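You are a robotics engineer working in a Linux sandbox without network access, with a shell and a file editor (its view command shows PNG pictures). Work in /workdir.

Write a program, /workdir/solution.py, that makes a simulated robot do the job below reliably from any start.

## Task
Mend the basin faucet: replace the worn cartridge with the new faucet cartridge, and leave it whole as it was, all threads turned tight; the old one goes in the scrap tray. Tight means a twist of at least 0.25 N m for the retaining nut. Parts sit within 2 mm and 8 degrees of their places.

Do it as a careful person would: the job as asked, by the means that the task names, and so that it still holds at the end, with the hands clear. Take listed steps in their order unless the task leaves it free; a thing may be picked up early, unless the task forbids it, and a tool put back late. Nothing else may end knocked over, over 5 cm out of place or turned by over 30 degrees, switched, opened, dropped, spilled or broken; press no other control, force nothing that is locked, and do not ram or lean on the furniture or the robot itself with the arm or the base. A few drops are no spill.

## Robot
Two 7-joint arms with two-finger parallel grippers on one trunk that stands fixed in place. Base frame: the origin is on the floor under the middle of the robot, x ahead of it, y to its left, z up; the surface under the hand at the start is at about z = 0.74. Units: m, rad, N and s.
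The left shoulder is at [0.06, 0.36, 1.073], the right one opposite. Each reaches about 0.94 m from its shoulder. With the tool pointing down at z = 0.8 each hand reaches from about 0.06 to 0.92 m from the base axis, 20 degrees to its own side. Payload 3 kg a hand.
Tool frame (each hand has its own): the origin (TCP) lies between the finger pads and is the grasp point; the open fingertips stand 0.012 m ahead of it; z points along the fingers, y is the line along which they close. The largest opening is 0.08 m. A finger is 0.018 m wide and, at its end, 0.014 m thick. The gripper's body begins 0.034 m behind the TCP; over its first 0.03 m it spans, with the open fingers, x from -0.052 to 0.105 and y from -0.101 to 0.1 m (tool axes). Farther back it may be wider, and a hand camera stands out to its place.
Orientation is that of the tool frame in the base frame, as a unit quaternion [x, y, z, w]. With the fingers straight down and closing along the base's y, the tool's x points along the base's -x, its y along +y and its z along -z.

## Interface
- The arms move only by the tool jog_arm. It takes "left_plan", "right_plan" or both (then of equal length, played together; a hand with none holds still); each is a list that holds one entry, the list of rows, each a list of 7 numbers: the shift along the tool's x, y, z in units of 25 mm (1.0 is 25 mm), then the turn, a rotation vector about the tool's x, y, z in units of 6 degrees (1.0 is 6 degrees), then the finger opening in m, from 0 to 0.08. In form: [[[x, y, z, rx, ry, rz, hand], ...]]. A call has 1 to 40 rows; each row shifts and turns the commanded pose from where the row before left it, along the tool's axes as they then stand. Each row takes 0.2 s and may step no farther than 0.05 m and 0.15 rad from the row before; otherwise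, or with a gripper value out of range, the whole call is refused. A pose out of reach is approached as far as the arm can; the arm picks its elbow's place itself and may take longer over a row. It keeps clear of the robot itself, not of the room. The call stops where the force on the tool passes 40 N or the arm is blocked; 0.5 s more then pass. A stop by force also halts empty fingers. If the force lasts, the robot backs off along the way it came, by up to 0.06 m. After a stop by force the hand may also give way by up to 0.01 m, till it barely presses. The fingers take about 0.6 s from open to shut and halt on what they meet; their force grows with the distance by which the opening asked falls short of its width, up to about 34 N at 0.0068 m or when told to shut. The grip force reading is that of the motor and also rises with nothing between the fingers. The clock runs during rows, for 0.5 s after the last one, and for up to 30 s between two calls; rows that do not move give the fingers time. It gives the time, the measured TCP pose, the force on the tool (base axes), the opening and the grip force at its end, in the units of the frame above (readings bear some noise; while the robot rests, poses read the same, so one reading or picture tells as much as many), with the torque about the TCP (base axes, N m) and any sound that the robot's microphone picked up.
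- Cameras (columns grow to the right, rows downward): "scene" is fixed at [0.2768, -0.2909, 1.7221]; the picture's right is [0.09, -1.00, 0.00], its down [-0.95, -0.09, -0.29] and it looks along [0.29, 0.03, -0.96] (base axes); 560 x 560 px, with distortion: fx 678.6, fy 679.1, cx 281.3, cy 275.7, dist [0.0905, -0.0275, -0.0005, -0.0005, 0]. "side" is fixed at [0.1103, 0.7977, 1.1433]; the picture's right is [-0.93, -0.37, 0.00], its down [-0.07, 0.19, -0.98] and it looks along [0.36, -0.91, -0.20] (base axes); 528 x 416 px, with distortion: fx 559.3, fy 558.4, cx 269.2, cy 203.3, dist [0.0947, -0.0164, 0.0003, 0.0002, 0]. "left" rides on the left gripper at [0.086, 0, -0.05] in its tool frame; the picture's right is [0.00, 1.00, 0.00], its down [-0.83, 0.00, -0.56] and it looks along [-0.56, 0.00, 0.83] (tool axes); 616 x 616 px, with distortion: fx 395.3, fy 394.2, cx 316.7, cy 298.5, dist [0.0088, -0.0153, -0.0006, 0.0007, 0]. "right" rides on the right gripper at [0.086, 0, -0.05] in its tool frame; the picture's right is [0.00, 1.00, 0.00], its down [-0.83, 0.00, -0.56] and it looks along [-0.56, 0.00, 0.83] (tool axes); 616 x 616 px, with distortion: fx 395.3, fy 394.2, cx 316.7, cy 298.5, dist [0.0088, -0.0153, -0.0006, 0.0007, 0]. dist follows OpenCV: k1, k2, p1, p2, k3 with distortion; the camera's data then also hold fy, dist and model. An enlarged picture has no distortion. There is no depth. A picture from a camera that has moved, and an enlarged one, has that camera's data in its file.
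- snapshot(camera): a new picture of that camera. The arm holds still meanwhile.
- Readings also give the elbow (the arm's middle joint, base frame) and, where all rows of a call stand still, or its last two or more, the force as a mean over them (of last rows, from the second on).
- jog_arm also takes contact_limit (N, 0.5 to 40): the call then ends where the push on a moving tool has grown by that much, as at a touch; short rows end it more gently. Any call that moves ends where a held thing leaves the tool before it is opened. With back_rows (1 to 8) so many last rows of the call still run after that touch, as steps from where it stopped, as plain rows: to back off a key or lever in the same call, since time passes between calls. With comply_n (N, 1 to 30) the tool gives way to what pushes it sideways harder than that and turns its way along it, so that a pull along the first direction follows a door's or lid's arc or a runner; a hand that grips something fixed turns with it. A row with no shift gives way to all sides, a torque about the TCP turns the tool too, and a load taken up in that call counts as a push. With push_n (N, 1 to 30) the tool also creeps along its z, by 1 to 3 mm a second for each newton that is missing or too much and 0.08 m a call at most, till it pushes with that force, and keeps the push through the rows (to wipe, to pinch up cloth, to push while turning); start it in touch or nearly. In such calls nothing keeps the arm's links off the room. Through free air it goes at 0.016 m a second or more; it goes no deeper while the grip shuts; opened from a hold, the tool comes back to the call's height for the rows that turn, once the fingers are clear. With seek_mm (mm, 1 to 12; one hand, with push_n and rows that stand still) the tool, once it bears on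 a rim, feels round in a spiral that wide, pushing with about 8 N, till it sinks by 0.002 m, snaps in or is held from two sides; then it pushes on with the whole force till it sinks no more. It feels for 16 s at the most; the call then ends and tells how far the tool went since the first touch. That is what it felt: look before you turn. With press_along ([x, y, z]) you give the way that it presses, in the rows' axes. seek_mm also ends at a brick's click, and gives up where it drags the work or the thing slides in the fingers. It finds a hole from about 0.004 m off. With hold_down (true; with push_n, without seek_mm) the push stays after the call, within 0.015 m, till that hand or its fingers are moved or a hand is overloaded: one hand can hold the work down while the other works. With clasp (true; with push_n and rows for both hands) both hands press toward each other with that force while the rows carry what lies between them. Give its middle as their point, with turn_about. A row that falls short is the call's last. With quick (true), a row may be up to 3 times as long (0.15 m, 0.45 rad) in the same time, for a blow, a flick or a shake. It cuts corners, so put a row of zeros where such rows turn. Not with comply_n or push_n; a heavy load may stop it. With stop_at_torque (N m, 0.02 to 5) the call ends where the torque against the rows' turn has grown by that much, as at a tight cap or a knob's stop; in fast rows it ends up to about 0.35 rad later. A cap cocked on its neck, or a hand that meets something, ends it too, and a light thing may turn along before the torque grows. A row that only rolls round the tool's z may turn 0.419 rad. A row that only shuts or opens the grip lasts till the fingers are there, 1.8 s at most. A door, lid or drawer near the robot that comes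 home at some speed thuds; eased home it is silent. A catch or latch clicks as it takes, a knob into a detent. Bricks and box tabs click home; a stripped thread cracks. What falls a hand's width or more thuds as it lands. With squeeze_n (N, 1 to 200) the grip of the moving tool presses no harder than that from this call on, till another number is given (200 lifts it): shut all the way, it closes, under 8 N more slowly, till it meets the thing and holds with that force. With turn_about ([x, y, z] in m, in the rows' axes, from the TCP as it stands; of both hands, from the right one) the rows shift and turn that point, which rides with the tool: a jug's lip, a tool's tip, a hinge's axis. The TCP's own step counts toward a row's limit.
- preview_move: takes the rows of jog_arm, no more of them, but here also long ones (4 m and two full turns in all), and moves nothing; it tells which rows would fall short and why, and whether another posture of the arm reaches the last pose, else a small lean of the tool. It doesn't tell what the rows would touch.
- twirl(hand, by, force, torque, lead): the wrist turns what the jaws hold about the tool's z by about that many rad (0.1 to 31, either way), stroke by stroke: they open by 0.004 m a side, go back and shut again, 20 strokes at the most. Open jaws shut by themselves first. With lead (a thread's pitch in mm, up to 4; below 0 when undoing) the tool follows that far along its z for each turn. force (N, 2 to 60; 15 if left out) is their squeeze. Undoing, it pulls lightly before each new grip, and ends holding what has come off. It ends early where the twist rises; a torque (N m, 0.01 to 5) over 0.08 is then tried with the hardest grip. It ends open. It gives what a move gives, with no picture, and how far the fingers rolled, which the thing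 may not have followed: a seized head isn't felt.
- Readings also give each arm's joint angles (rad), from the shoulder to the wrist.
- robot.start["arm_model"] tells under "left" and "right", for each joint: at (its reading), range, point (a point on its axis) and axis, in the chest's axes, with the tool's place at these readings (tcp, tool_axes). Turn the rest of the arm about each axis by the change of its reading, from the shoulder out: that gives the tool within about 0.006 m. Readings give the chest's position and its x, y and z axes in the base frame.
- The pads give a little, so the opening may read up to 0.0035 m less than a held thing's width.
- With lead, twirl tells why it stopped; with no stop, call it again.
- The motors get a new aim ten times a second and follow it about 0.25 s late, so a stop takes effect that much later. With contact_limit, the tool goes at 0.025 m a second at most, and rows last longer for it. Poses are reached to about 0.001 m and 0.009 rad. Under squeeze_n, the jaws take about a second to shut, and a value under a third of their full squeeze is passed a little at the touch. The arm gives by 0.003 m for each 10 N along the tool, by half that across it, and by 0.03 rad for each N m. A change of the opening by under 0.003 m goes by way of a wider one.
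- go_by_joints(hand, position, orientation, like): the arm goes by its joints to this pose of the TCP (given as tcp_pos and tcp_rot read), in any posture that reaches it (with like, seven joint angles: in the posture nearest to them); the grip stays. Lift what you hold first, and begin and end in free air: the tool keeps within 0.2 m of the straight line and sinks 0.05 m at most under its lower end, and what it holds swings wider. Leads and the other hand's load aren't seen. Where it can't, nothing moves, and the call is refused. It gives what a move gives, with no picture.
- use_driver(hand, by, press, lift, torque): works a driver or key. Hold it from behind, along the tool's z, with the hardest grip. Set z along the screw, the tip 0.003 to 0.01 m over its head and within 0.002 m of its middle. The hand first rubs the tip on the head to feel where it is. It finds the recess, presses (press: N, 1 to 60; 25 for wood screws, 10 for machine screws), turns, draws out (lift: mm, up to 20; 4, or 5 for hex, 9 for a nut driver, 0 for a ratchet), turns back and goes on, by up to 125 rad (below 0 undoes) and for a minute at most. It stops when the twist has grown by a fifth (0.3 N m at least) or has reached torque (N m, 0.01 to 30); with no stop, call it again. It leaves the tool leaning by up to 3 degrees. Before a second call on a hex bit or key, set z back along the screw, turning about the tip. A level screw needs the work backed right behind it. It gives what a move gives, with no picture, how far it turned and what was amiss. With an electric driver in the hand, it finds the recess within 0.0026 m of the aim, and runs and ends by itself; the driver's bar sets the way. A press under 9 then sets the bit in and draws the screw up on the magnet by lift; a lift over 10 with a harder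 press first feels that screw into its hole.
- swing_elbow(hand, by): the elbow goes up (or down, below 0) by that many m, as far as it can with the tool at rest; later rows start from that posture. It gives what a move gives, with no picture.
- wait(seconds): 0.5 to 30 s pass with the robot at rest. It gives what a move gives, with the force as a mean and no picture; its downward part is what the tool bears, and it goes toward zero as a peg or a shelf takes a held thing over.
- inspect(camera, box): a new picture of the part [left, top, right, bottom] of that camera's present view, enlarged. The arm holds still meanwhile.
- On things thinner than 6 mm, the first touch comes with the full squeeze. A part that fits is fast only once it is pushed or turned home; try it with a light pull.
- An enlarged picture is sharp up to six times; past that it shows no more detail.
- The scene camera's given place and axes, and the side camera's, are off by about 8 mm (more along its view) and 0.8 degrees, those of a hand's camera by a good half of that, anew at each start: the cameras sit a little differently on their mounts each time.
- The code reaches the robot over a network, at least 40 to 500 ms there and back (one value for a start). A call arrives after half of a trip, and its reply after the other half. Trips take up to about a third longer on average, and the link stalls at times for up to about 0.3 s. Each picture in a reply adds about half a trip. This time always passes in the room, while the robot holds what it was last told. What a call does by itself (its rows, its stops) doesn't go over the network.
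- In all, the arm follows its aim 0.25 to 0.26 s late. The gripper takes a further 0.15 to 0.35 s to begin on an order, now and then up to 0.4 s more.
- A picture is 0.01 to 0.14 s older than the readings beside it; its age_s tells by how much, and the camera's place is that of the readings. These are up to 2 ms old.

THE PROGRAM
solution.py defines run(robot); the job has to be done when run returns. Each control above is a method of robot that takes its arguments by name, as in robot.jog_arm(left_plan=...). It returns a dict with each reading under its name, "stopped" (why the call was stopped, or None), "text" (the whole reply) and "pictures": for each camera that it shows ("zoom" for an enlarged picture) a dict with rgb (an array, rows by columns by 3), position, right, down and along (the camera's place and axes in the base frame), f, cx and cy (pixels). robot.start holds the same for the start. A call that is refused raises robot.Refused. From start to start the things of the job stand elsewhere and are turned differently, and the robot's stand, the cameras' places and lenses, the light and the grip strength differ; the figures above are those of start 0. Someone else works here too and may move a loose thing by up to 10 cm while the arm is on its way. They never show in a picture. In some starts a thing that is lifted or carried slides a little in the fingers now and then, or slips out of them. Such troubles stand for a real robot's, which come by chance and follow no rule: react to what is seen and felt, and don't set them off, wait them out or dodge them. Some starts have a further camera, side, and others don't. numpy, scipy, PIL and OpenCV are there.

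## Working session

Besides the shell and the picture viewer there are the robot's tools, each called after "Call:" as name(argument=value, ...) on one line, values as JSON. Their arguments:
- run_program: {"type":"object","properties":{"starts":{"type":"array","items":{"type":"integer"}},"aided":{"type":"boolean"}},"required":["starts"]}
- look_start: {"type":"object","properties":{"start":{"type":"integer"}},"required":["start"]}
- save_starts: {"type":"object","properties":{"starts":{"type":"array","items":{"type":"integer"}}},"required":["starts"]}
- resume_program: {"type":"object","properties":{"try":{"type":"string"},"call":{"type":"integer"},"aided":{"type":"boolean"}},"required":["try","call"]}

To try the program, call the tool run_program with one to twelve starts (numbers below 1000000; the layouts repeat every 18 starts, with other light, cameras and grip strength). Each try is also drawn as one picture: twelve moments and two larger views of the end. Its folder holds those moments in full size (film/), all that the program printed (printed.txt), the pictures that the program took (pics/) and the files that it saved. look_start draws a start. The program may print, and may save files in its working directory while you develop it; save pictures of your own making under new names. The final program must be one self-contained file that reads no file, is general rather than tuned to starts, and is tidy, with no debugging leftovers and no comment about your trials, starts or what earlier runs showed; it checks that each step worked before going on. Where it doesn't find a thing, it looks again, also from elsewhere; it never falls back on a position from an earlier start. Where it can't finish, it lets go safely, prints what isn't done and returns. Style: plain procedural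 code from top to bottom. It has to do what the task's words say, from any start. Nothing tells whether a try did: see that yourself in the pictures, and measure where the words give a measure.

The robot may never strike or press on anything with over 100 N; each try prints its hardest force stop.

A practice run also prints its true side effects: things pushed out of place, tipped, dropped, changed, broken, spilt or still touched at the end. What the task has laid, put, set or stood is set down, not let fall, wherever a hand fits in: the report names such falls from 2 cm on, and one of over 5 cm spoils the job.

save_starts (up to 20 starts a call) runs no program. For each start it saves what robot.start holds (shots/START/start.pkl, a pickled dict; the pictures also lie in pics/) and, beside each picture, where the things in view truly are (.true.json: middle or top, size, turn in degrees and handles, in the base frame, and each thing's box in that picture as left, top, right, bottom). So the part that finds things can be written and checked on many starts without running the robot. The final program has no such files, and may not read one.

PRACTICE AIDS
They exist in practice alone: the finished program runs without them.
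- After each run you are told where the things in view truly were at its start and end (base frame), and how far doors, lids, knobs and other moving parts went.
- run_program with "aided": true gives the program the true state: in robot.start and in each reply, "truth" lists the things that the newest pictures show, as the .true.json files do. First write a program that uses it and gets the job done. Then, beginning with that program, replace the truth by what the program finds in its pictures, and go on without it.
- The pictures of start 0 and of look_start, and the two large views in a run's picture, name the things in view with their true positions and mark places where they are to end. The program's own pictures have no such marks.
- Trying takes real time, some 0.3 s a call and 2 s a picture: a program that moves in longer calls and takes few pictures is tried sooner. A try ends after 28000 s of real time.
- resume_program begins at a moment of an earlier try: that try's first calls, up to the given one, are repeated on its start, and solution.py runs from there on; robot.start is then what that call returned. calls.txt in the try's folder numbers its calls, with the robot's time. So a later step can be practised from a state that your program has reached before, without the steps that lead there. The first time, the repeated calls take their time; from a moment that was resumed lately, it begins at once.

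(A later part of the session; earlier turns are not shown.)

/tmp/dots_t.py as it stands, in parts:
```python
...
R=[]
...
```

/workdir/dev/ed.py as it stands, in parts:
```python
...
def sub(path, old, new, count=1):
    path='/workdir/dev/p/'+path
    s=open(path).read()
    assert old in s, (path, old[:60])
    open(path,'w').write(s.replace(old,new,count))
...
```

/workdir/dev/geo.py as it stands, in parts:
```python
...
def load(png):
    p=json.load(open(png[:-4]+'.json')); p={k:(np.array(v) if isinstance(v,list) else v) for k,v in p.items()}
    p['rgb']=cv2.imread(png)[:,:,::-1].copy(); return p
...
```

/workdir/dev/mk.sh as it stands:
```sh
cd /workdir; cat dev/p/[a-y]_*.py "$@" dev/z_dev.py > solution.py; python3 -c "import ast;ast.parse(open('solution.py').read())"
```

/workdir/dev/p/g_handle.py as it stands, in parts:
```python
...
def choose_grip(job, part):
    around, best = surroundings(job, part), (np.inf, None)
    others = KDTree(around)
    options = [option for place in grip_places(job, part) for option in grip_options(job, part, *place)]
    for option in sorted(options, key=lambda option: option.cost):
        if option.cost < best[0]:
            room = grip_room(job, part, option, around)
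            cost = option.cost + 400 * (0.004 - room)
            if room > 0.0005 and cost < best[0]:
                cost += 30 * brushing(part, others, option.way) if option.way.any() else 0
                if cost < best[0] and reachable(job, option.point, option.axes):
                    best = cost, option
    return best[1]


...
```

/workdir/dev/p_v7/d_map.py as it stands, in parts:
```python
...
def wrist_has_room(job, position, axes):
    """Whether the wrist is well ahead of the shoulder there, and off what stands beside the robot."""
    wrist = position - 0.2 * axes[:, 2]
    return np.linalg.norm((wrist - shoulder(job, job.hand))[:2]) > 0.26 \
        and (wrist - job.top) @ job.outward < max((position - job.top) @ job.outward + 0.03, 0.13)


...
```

```bash
cd /workdir && grep -v "would fall short" runs/052_start279/log.txt | sed 's/  */ /g' | cut -c1-170 | head -50; echo; tail -22 runs/052_start275/log.txt | sed 's/  */ /g' | cut -c1-170; echo; tail -48 runs/052_start280/log.txt | sed 's/  */ /g' | cut -c1-170
```

```text
 32.6 #19 measure_faucet [ 0.5401 -0.3202 0.8886] -0.57
 57.2 #27 find scrap tray at [ -34.1 -190.1 0. ] y-87 t0 ERR [ 1.1 -0.5 0.4] y179.1 truetilt 0
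 61.8 #31 find new cartridge at [ 110.3 -131. 0. ] y56 t0 ERR [ 0.3 0.7 -0.1] y-0.6 truetilt 0
 75.4 #36 TEXT ['heard: pop']
 75.4 #37 choose_set_down [0.071 0.089 0.012] yaw 67 pitch 0
 101.6 #42 measure_held True lever at [71.5 88.5 25.2] y68 t0 ERR [ 0.1 -0.8 -0.2] y-0.4 truetilt 0 inhand [-0. -0. 5.1]
 118.5 #52 measure_lever FAILED
 133.4 #60 find lever at [101.4 8.8 25.7] y50 t176 ERR [-3.2 -3.7 25.3] y-0.4 truetilt 0
 133.4 #62 choose_grip yaw 50 pitch 34 way 1 cost 4.03
 152.0 #64 glide BUMP : the arm was blocked; the commanded pose is now the measured one
 163.7 #68 glide BUMP : the arm was blocked; the commanded pose is now the measured one
 170.3 #70 take_loose FAILED
 174.0 #75 find lever at [101.6 9. 25.7] y51 t176 ERR [-3.5 -3.9 25.3] y0.1 truetilt 0
 174.0 #77 choose_grip yaw 50 pitch 34 way 1 cost 4.43
 204.7 #78 glide BUMP : the arm was blocked (hand on something outside); the commanded pose is now the
 214.3 #81 glide BUMP : the arm was blocked; the commanded pose is now the measured one
 220.7 #83 take_loose FAILED
 224.3 #87 find lever at [101.6 9. 25.7] y50 t176 ERR [-3.4 -4. 25.3] y-0.1 truetilt 0
 224.3 #92 choose_grip yaw -130 pitch -29 way 1 cost 4.51
 255.0 #94 check_place True lever at [101.6 9. 25.7] y50 t176 ERR [-3.4 -4. 25.3] y-0.1 truetilt 0
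 264.6 #99 check_place True lever at [101.4 9.2 25.7] y50 t176 ERR [-3.2 -4.1 25.3] y-0.1 truetilt 0
 269.7 #123 choose_set_down [ 0.178 -0.119 0.016] yaw -103 pitch -29
 294.4 #125 measure_held False lever at [ 169.7 -159.2 44.8] y78 t176 inhand [40.2 0. 10.4]
 313.9 #138 find lever at [ 168.7 -164.9 -0.6] y78 t0 ERR [-0.4 0.1 -1. ] y-1.0 truetilt 0
 313.9 #138 bring DONE lever
 394.0 #177 choose_set_down [0.079 0.089 0.018] yaw 67 pitch 0
 412.9 #180 measure_held True nut at [79.1 88.4 18.8] y18 t0 ERR [ 0.1 0.1 -0.3] y-22.9 truetilt 0 inhand [-0.1 0.2 17.8]
 423.4 #187 find nut at [78.8 88.1 0. ] y-117 t0 ERR [ 0.4 0.5 -0.1] y-157.7 truetilt 0
 423.4 #187 bring DONE nut
 429.9 #191 find scrap tray at [ -34. -190.3 0. ] y-87 t0 ERR [ 1.1 -0.3 0.4] y179.1 truetilt 0
 442.7 #197 choose_set_down [-0.034 -0.19 0.069] yaw -3 pitch 0
 454.4 #199 measure_held True worn cartridge at [ -35.5 -190.3 47.3] y-2 t1 ERR [ 1. -0.2 -0.8] y-0.4 truetilt 0 inhand [-0.9 -0.2 66.1]
 454.4 #200 check_place True scrap tray at [ -35.6 -190.5 0. ] y-87 t0 ERR [ 2.6 -0.1 0.4] y179.1 truetilt 0
 467.2 #207 find worn cartridge at [ -35.4 -190. 4. ] y-3 t0 ERR [ 0.9 -0.5 -0.1] y-0.1 truetilt 0
 467.2 #207 bring DONE worn cartridge
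 475.3 #211 find new cartridge at [ 110.3 -130.8 0. ] y56 t0 ERR [ 0.3 0.5 -0.1] y-0.6 truetilt 0
 475.3 #212 choose_grip yaw 55 pitch 0 way 0 cost 0.01
 486.0 #214 check_place True new cartridge at [ 110.7 -131. 0. ] y56 t0 ERR [-0.1 0.6 -0.1] y-0.6 truetilt 0
 490.9 #218 check_place True new cartridge at [ 110.5 -130.9 -0. ] y56 t0 ERR [ 0.1 0.5 -0.1] y-0.6 truetilt 0
 504.9 #221 measure_held True new cartridge at [ 0.3 -0.3 112.8] y0 t0 ERR [0.3 0. 0.7] y-0.5 truetilt 0 inhand [ 0.6 -0. 63.4]
 510.1 #223 lower_to new cartridge at [ 0. 0. 92.4] y0 t0 ERR [ 0.6 -0.3 -19.7] y-0.5 truetilt 0
 516.5 #226 lower_to new cartridge at [-0.3 -0.3 70.8] y-0 t0
 516.5 #226 lower_into_place True
 521.6 #231 find_on_faucet True new cartridge at [ 0.2 -0. 69.5] y0 t0 ERR [ 0.4 -0.2 -0.6] y0.4 truetilt 0
 521.6 #231 bring DONE new cartridge
 524.5 #235 find nut at [78.5 88.5 0. ] y-130 t0 ERR [ 0.7 0.1 -0.1] y-171.0 truetilt 0
 524.5 #236 choose_grip yaw 59 pitch 0 way 0 cost 0.05
 534.4 #238 check_place True nut at [79.1 87.6 0. ] y-130 t0 ERR [ 0.2 1. -0.1] y-171.0 truetilt 0
 539.9 #242 check_place True nut at [79.4 87.6 0. ] y-130 t0 ERR [-0.2 -0.1 -0.1] y-172.0 truetilt 0
 555.2 #246 measure_held True nut at [ 0.7 1. 154.7] y-140 t0 ERR [ 0.4 -0.3 -0.4] y-171.1 truetilt 0 inhand [ 0.3 -0.1 17.3]

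 505.4 #204 do_up_nut True
 508.7 #207 find_on_faucet True nut at [-0.1 -0.1 86.9] y0 t0 ERR [0.3 0. 0. ] y20.5 truetilt 0
 508.7 #207 bring DONE nut
 527.0 #218 find lever at [80. 86.3 -0.2] y63 t0 ERR [-0.2 0.3 -0.4] y0.9 truetilt 0
 527.0 #219 choose_grip yaw 64 pitch 0 way 0 cost 0.10
 532.0 #223 check_place True lever at [80.1 86.4 -0.2] y63 t0 ERR [-0.3 0.3 -0.4] y0.8 truetilt 0
 539.9 #229 check_place True lever at [79.4 86.9 -0.1] y64 t0 ERR [ 0.3 -0.2 -0.3] y1.1 truetilt 0
 557.9 #234 measure_held True lever at [ 0.4 0.1 154.2] y-0 t0 ERR [-0.2 -0.2 -0. ] y0.1 truetilt 1 inhand [ 0.2 -0.3 13.6]
 565.1 #236 lower_to lever at [ -0.2 0.3 126.7] y-0 t0 ERR [ 0.4 -0.4 -27.5] y0.1 truetilt 1
 565.1 #236 lower_into_place True
 567.7 #237 TEXT ['heard: snap']
 572.9 #239 press_lever_home False
 583.9 #247 find_on_faucet True lever at [ -0.1 0. 124. ] y-1 t0 ERR [ 0.3 -0.1 -0.2] y-0.1 truetilt 0
 595.1 #252 TEXT ['heard: pop']
 596.5 #255 measure_held True lever at [ -0. 0.2 154.2] y0 t1 ERR [ 0.2 -0.3 -0. ] y0.5 truetilt 0 inhand [-0.4 -0.4 5. ]
 604.2 #257 TEXT ['heard: snap']
 604.2 #257 lower_to lever at [ 0. 0.5 124.5] y0 t0 ERR [ 0.2 -0.6 -29.7] y0.5 truetilt 0
 604.2 #257 lower_into_place True
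 611.1 #260 press_lever_home True
 622.2 #268 find_on_faucet True lever at [ -0.1 -0.1 123.9] y-0 t0 ERR [ 0.2 -0. -0.3] y0.4 truetilt 0
 622.2 #268 bring DONE lever
 626.9 #270 END

 320.0 #143 lower_to new cartridge at [-0.5 -0.2 83.7] y-0 t0 ERR [ 0.9 0.6 -28.6] y-0.0 truetilt 0
 325.2 #146 lower_to new cartridge at [-0.5 0. 70.5] y0 t0
 325.2 #146 lower_into_place True
 332.5 #151 find_on_faucet True new cartridge at [-0.4 0.3 69.3] y0 t0 ERR [ 0.8 1.1 -1. ] y0.1 truetilt 0
 332.5 #151 bring DONE new cartridge
 335.4 #155 find nut at [102.4 -89.6 0. ] y-128 t0 ERR [ 0.2 0.7 -0.3] y-44.9 truetilt 0
 335.4 #156 choose_grip yaw -48 pitch 0 way 0 cost 0.05
 344.5 #158 check_place True nut at [102.6 -88.3 0. ] y-128 t0 ERR [ 0. -0.5 -0.3] y-44.9 truetilt 0
 350.1 #162 check_place True nut at [102.8 -87.7 -0. ] y-128 t0 ERR [-0.1 -0.1 -0.3] y-44.9 truetilt 0
 365.5 #166 measure_held True nut at [ -0.2 -0. 154.1] y-30 t0 ERR [ 1.1 0.4 -0.2] y-44.2 truetilt 0 inhand [-1.1 0. 18. ]
 376.2 #169 lower_to nut at [-0.6 -0.5 91.2] y-30 t0
 376.2 #169 lower_into_place True
 451.8 #200 stroke 99 : the torque grew by the amoun
 457.5 #204 stroke 12 the torque grew by the amount
 460.4 #206 do_up_nut True
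 463.0 #209 find_on_faucet True nut at [-0.9 0. 86.4] y0 t0 ERR [ 0.8 0.4 -0.9] y7.1 truetilt 0
 463.0 #209 bring DONE nut
 477.8 #220 find lever at [79.8 87.9 -0.1] y66 t0 ERR [-0.3 0. -0.7] y0.2 truetilt 0
 477.8 #221 choose_grip yaw 66 pitch 0 way 0 cost 0.10
 481.5 #225 check_place True lever at [79.6 87.9 -0.2] y66 t0 ERR [-0.1 0. -0.8] y0.2 truetilt 0
 487.7 #231 check_place True lever at [79.3 87.5 -0.2] y66 t0 ERR [ 0.2 0.4 -0.8] y0.2 truetilt 0
 503.5 #236 measure_held True lever at [ -1.6 -0.1 152.7] y1 t4 ERR [ 1.5 -0.6 1.1] y-0.4 truetilt 4 inhand [-1.4 -0. 14.2]
 509.3 #238 lower_to lever at [ -0.1 -0.1 133.7] y0 t0 ERR [ -0. -0.6 -17.9] y-1.8 truetilt 4
 513.0 #241 lower_to lever at [ -0.6 0.3 133.3] y0 t0
 516.5 #244 lower_to lever at [ 1.8 -0.1 135.2] y-0 t0
 520.2 #249 measure_held True lever at [ 0. -0.5 153.5] y-0 t0 ERR [ 0.9 -0.1 -1.1] y0.1 truetilt 0 inhand [-1.4 0.4 14.2]
 525.9 #251 lower_to lever at [ -0.6 -0.1 133.3] y-0 t0 ERR [ 1.5 -0.5 -21.3] y0.1 truetilt 0
 529.3 #254 lower_to lever at [ -0.2 -1.3 134.2] y-0 t0
 533.4 #257 lower_to lever at [ -0.8 0.1 131.9] y-0 t0
 537.1 #262 measure_held True lever at [ 0.8 0.1 153.5] y1 t0 ERR [ 1.1 -0.3 -1.1] y-0.3 truetilt 0 inhand [-1.4 0. 14.3]
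 543.0 #264 lower_to lever at [ 0.3 0.1 133.8] y0 t0 ERR [ 1.6 -0.3 -20.8] y-0.7 truetilt 0
 546.5 #267 lower_to lever at [ 2.4 -0.1 135. ] y0 t0
 550.2 #270 lower_to lever at [ -1.8 0.3 132.8] y-0 t0
 551.5 #271 lower_into_place False
 552.7 #273 choose_set_down [0.08 0.088 0.015] yaw 66 pitch -6
 581.3 #277 measure_held True lever at [80.3 86.9 18.1] y68 t1 ERR [ 0.2 0.6 -1.5] y-0.2 truetilt 1 inhand [-1.4 0.3 14.1]
 604.6 #291 find lever at [80.5 87.2 -0.2] y68 t0 ERR [-0.5 0.1 -0.8] y-0.4 truetilt 0
 604.6 #292 choose_grip yaw 69 pitch 0 way 0 cost 0.10
 608.6 #296 check_place True lever at [80.1 87. -0.2] y68 t0 ERR [-0.1 0.2 -0.8] y-0.5 truetilt 0
 614.9 #302 check_place True lever at [80. 87. -0.3] y68 t0 ERR [ 1. 0.3 -0.9] y-0.6 truetilt 0
 631.6 #307 measure_held True lever at [ -0.7 0.1 153. ] y1 t3 ERR [ 1.6 -0.2 0.4] y-0.3 truetilt 3 inhand [-0.2 -0.2 15. ]
 638.5 #309 TEXT ['heard: snap']
 638.5 #309 lower_to lever at [ -0.9 0.8 123.5] y-0 t0 ERR [ 1.8 -1. -29.1] y-1.1 truetilt 3
 638.5 #309 lower_into_place True
 644.2 #312 press_lever_home True
 654.0 #320 find_on_faucet True lever at [ -0.2 0.1 123.8] y-0 t0 ERR [ 0. 0.3 -0.8] y-0.1 truetilt 0
 654.0 #320 bring DONE lever
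 657.7 #322 END
```

View /workdir/runs/052_start279/film.png

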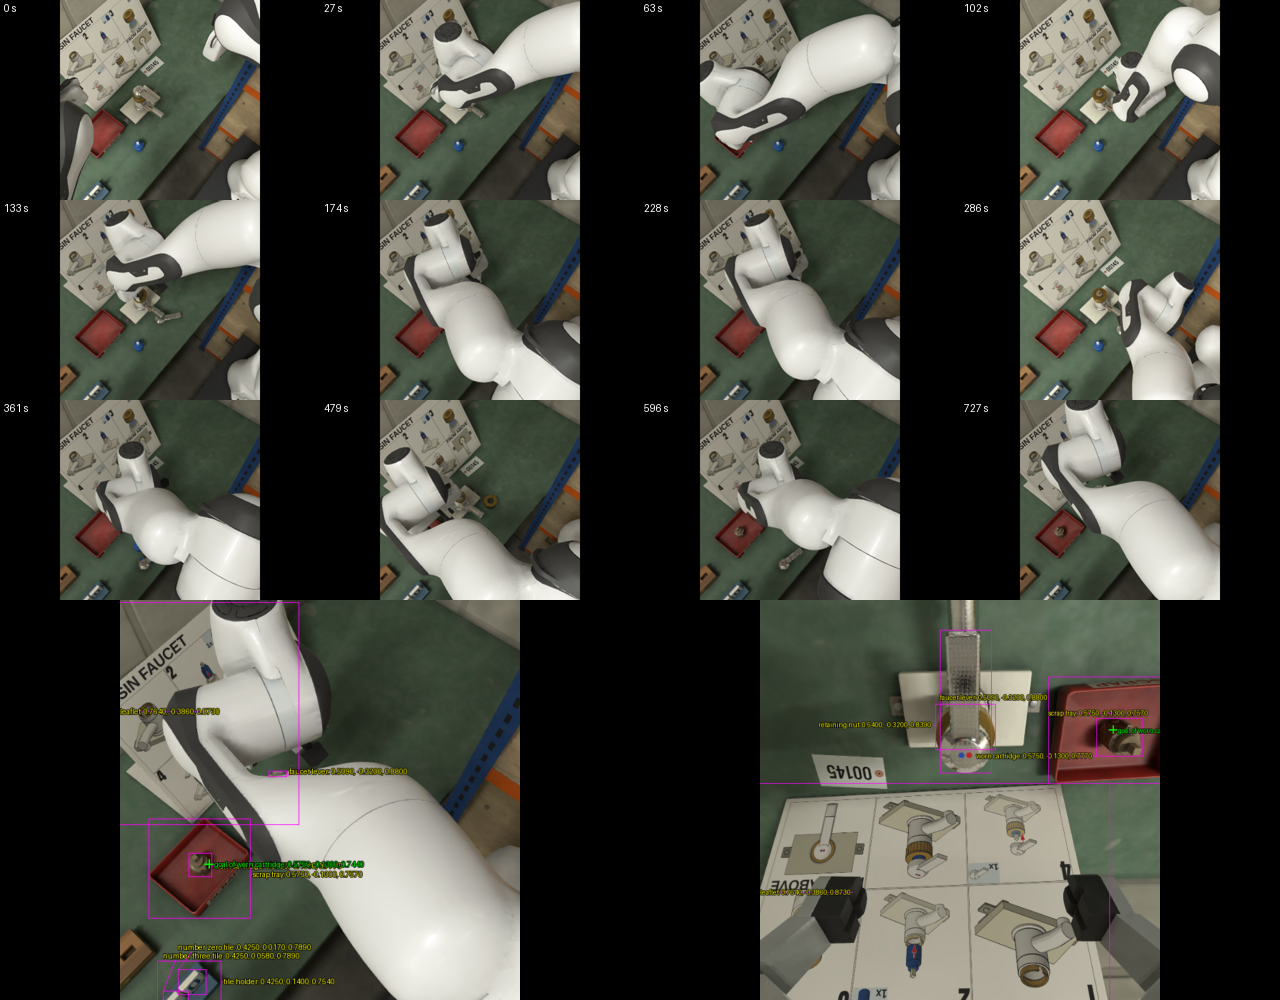

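```bash
cd /workdir && cat dev/tr.py dev/seg.sh | head -40; python - <<'EOF'
import pickle, numpy as np
from scipy.spatial.transform import Rotation as R
np.set_printoptions(precision=3,suppress=True,linewidth=200)
c,j=pickle.load(open('runs/052_start279/calls.pkl','rb'))
for i in range(59,95):
    n,kw,r,st=c[i]
    if 'right_tcp_pos' in r:
        A=R.from_quat(r['right_tcp_rot']).as_matrix()
        print(i+1,n,np.array(r['right_tcp_pos']),'z',A[:,2],'J',np.array(r['right_joint angles']),'E',np.array(r['right_elbow']),'F',r.get('right_ft_force'),(r['stopped'] or '')[:70])
EOF
head -12 runs/052_start280/log.txt | sed 's/  */ /g' | cut -c1-170
```

```text
"""tr.py run a b name: calls with the true pose of a thing"""
import pickle,sys,numpy as np
from scipy.spatial.transform import Rotation
np.set_printoptions(linewidth=220,suppress=True)
C,J=pickle.load(open('runs/'+sys.argv[1]+'/calls.pkl','rb')); h=J['hand']; F=J['faucet']
loc=lambda p:str(((np.array(p)-F.position)@F.axes*1000).round().astype(int).tolist()).replace(' ','')
for i,(n,kw,r,st) in enumerate(C):
    if not int(sys.argv[2])<=i+1<=int(sys.argv[3]) or h+'_tcp_pos' not in r: continue
    R=Rotation.from_quat(r[h+'_tcp_rot']).as_matrix()
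    ts=' '.join('%s y%d t%d'%(loc(t['centre']),t['yaw'],t['tilt']) for name in sys.argv[4:] for t in r.get('truth') or [] if name in t['name'] and 'centre' in t)
    print(i+1,'%.0f'%r['time_s'],len(kw.get(h+'_plan',[[]])[0]),loc(r[h+'_tcp_pos']),'y%.0f'%np.degrees(np.arctan2(-R[1,0],-R[0,0])),'t%.0f'%np.degrees(np.arccos(min(1,-R[2,2]))),'w%.1f'%(1000*r[h+'_grip_width']),'|',ts,(r['stopped'] or '')[:60].replace('stopped in ','').replace(' (right hand)',''))
# seg.sh run from to
awk -v a=$2 -v b=$3 '{n=substr($2,2)+0; if(n>=a&&n<=b) print}' runs/$1/log.txt | grep -vE "would fall short|ELBOW|heard: (thud|pop|snap)|Slipped" | sed 's/ cartridge//; s/choose_//; s/  */ /g; s/\[ /[/g; s/^ *[0-9.]* //; s/ truetilt / T/' | cut -c1-${4:-120}
63 go_by_joints [ 0.504 -0.332  0.923] z [-0.346  0.02  -0.938] J [-0.548  0.131  0.602  2.3   -0.038  1.086  0.131] E [ 0.179 -0.376  1.377] F [0.7, -0.3, 0.4] 
64 jog_arm [ 0.375 -0.404  0.924] z [ 0.358  0.413 -0.837] J [-0.271 -0.482  0.014  3.03   1.08   0.599 -2.039] E [-0.008 -0.34   1.391] F [-0.5, 0.0, 0.5] stopped in row 14 (right hand): the arm was blocked; the commanded pos
65 jog_arm [ 0.375 -0.404  0.936] z [ 0.357  0.413 -0.838] J [-0.325 -0.532  0.059  3.032  1.04   0.646 -1.988] E [-0.025 -0.329  1.388] F [0.3, 0.6, 0.8] stopped in row 6 (right hand): the arm was blocked (hand on something 
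66 jog_arm [ 0.375 -0.404  0.951] z [-0.346  0.012 -0.938] J [-0.867 -0.412  0.763  2.686  0.246  1.134 -0.297] E [ 0.058 -0.267  1.387] F [-0.6, 0.0, 0.5] 
67 go_by_joints [ 0.375 -0.404  0.951] z [-0.345  0.011 -0.939] J [-1.344 -0.846  1.234  2.646  0.674  1.347 -0.682] E [ 0.087 -0.128  1.302] F [0.5, 0.2, -0.1] 
68 jog_arm [ 0.373 -0.405  0.956] z [ 0.361  0.408 -0.838] J [-0.915 -0.735  0.635  2.998  1.244  1.026 -2.066] E [ 0.    -0.203  1.353] F [0.0, -0.1, 0.1] stopped in row 12 (right hand): the arm was blocked; the commanded pos
69 jog_arm [ 0.373 -0.393  0.956] z [ 0.357  0.412 -0.838] J [-0.876 -0.764  0.646  3.012  1.264  1.028 -2.032] E [-0.011 -0.197  1.345] F [1.0, -0.3, -1.2] stopped in row 3 (right hand): the arm was blocked; the commanded pose
70 jog_arm [ 0.373 -0.393  0.972] z [-0.344  0.015 -0.939] J [-1.276 -0.86   1.157  2.634  0.641  1.408 -0.644] E [ 0.071 -0.127  1.302] F [-0.5, 1.0, 0.0] 
71 jog_arm [ 0.502 -0.33   0.923] z [-0.344  0.016 -0.939] J [-1.691 -0.752  1.663  2.258  0.733  1.342 -0.463] E [ 0.168 -0.15   1.295] F [-1.4, 0.0, 0.1] 
78 jog_arm [ 0.377 -0.403  0.924] z [ 0.36   0.418 -0.834] J [-0.97  -0.609  0.738  2.99   1.361  0.948 -2.19 ] E [ 0.031 -0.219  1.369] F [-0.1, -0.5, 0.1] stopped in row 14 (right hand): the arm was blocked (hand on something
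79 jog_arm [ 0.376 -0.403  0.927] z [ 0.358  0.418 -0.835] J [-0.963 -0.627  0.728  2.993  1.347  0.962 -2.18 ] E [ 0.029 -0.218  1.361] F [0.6, 0.7, 0.4] stopped in row 3 (right hand): the arm was blocked (hand on something 
80 jog_arm [ 0.376 -0.402  0.942] z [-0.346  0.021 -0.938] J [-1.347 -0.803  1.25   2.649  0.668  1.316 -0.665] E [ 0.091 -0.136  1.313] F [-0.7, 0.6, -0.3] 
81 jog_arm [ 0.374 -0.406  0.956] z [ 0.351  0.403 -0.845] J [-0.901 -0.721  0.621  2.995  1.223  1.009 -2.054] E [ 0.002 -0.207  1.355] F [0.0, -0.4, 0.0] stopped in row 15 (right hand): the arm was blocked; the commanded pos
82 jog_arm [ 0.373 -0.406  0.965] z [ 0.351  0.401 -0.846] J [-0.897 -0.754  0.602  2.99   1.192  1.038 -2.023] E [-0.009 -0.2    1.352] F [-0.3, -0.9, 0.9] stopped in row 6 (right hand): the arm was blocked; the commanded pose
83 jog_arm [ 0.373 -0.406  0.979] z [-0.343  0.021 -0.939] J [-1.299 -0.84   1.131  2.623  0.606  1.408 -0.67 ] E [ 0.075 -0.137  1.312] F [0.8, 0.5, -0.3] 
84 jog_arm [ 0.502 -0.331  0.923] z [-0.343  0.011 -0.939] J [-1.695 -0.737  1.67   2.262  0.719  1.328 -0.461] E [ 0.171 -0.153  1.3  ] F [0.5, 0.2, -0.2] 
93 jog_arm [ 0.372 -0.405  0.826] z [ 0.31   0.364 -0.878] J [-1.623 -0.81   1.599  2.927  1.833  1.171  0.7  ] E [ 0.155 -0.135  1.289] F [0.3, -0.4, 0.7] 
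95 jog_arm [ 0.373 -0.405  0.826] z [ 0.308  0.363 -0.879] J [-1.628 -0.812  1.599  2.925  1.829  1.171  0.7  ] E [ 0.152 -0.138  1.288] F [0.6, 0.5, -1.1] 
 2.7 #2 ELBOW [-0.1986, -0.4064, 1.2653]
 5.3 #3 ELBOW [-0.1986, -0.4064, 1.2653]
 33.3 #20 measure_faucet [ 0.5399 -0.3196 0.8884] 0.14
 57.9 #28 find scrap tray at [ 5. -197.8 0. ] y-132 t0 ERR [0.4 1.2 0.2] y-0.0 truetilt 0
 62.5 #32 find new cartridge at [ 157.7 -128. 0. ] y-108 t0 ERR [-0.6 0.5 -0.3] y0.5 truetilt 0
 75.9 #37 TEXT ['heard: pop']
 75.9 #38 choose_set_down [0.08 0.088 0.012] yaw 66 pitch 0
 99.7 #42 measure_held True lever at [79.9 86.8 24.3] y66 t1 ERR [-0.4 1. -0.3] y0.4 truetilt 0 inhand [-0.4 0.2 5.7]
 122.7 #56 find lever at [79.8 87.9 0.3] y66 t0 ERR [-0.3 -0.1 -0.3] y0.2 truetilt 0
 122.7 #56 bring DONE lever
 206.2 #96 choose_set_down [ 0.104 -0.088 0.018] yaw -54 pitch 0
 223.9 #99 measure_held True nut at [103.1 -87.9 16.8] y-104 t1 ERR [ 0.6 0.1 -0.5] y-20.5 truetilt 0 inhand [-1.2 0.3 18.7]
```

```bash
cd /workdir && cat > /tmp/e2.py <<'EOF'
exec(open('dev/ed.py').read())
sub('g_handle.py','''    for option in sorted(options, key=lambda option: option.cost):
        if option.cost < best[0]:
''','''    for option in sorted(options, key=lambda option: option.cost):
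        if option.cost < best[0] and wrist_has_room(job, option.point + option.way, option.axes):
''')
EOF
python /tmp/e2.py; grep -vE "would fall short|ELBOW|heard: (thud|pop|snap)" runs/051_start263/log.txt | sed 's/ cartridge//; s/choose_//; s/  */ /g; s/\[ /[/g; s/^ *[0-9.]* //; s/ truetilt / T/' | grep -E "drag|find |LANDED|grip|!!" | tail -32 | cut -c1-110; grep -c choose_drag runs/0[3-5]*/log.txt | grep -v ":0"
```

```text
#27 find scrap tray at [-35.5 -189.7 0. ] y-87 t0 ERR [0.3 -0.2 0.3] y179.8 T0
#31 find new at [144.4 -131.6 0. ] y-89 t0 ERR [-0.5 -0.1 -0.2] y-0.1 T0
#55 find lever at [80.3 87.8 -0. ] y68 t0 ERR [-0.7 0.4 -0.5] y0.6 T0
#97 LANDED [3. -0. 97.] tilt 16
#110 grip yaw -5 pitch 17 way 0 cost 0.18
#128 find nut at [89.5 -97.7 0. ] y-96 t0 ERR [-0.5 -0.4 -0.2] y-67.2 T0
#132 find scrap tray at [-34.4 -190.1 0. ] y-86 t0 ERR [-0.8 0.2 0.3] y-179.4 T0
#141 LANDED [62. 52. -17.] tilt 90
#159 find worn at [80.7 25.6 17.5] y-57 t90 ERR [-18.8 26. 34.3] y-179.8 T90
#159 grip NONE
#161 drag at [0.071 0.058 0.043] yaw -104 pitch -20 way [0.021 -0.021 0. ]
#171 find worn at [75.8 1.7 17.5] y-67 t90 ERR [-15.3 30.6 33.3] y0.2 T90
#171 grip NONE
#172 drag at [0.07 0.033 0.041] yaw 85 pitch 29 way [0.083 0.034 0. ]
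#185 find worn at [88.1 6.7 17.5] y-67 t90 ERR [-14.6 31.5 31.3] y-0.3 T90
#185 grip NONE
#187 drag at [0.086 0.037 0.041] yaw 68 pitch 29 way [0.083 -0.035 0. ]
#198 find worn at [71.9 -6.4 17.5] y-71 t90 ERR [-12.4 31.7 32.3] y-0.2 T90
#198 grip NONE
#198 !! drag GiveUp("the fingers can't get at the worn")
#198 !! take_loose GiveUp("the fingers can't get at the worn")
#198 !! bring GiveUp("the fingers can't get at the worn")
runs/041_start218/log.txt:3
runs/041_start219/log.txt:2
runs/041_start220/log.txt:2
runs/042_start219/log.txt:1
runs/042_start221/log.txt:4
runs/042_start222/log.txt:4
runs/042_start223/log.txt:5
runs/042_start224/log.txt:1
runs/043_start226/log.txt:4
runs/043_start235/log.txt:1
runs/047_start234/log.txt:14
runs/050_start261/log.txt:1
runs/051_start263/log.txt:4
runs/051_start264/log.txt:2
runs/051_start266/log.txt:1
runs/051_start267/log.txt:5
runs/051_start271/log.txt:1
```

```bash
cd /workdir && sh dev/mk.sh && cat > dev/odd.sh <<'EOF'
for d in "$@"; do echo "== $d $(tail -1 $d/log.txt)"; grep -E "!!|FAILED|BUMP|FORCE|False|TEXT|Trace|DROP|LANDED|way 1|choose_drag|NONE" $d/log.txt | grep -vE "heard: (pop|snap)|out of reach|would fall short|measure_held False lever|TEXT \['heard: thud" | sed 's/ cartridge//; s/choose_//; s/  */ /g; s/\[ /[/g; s/^ *[0-9.]* //' | cut -c1-120; cat $d/printed.txt; done
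EOF
```

```text
(no output)
```

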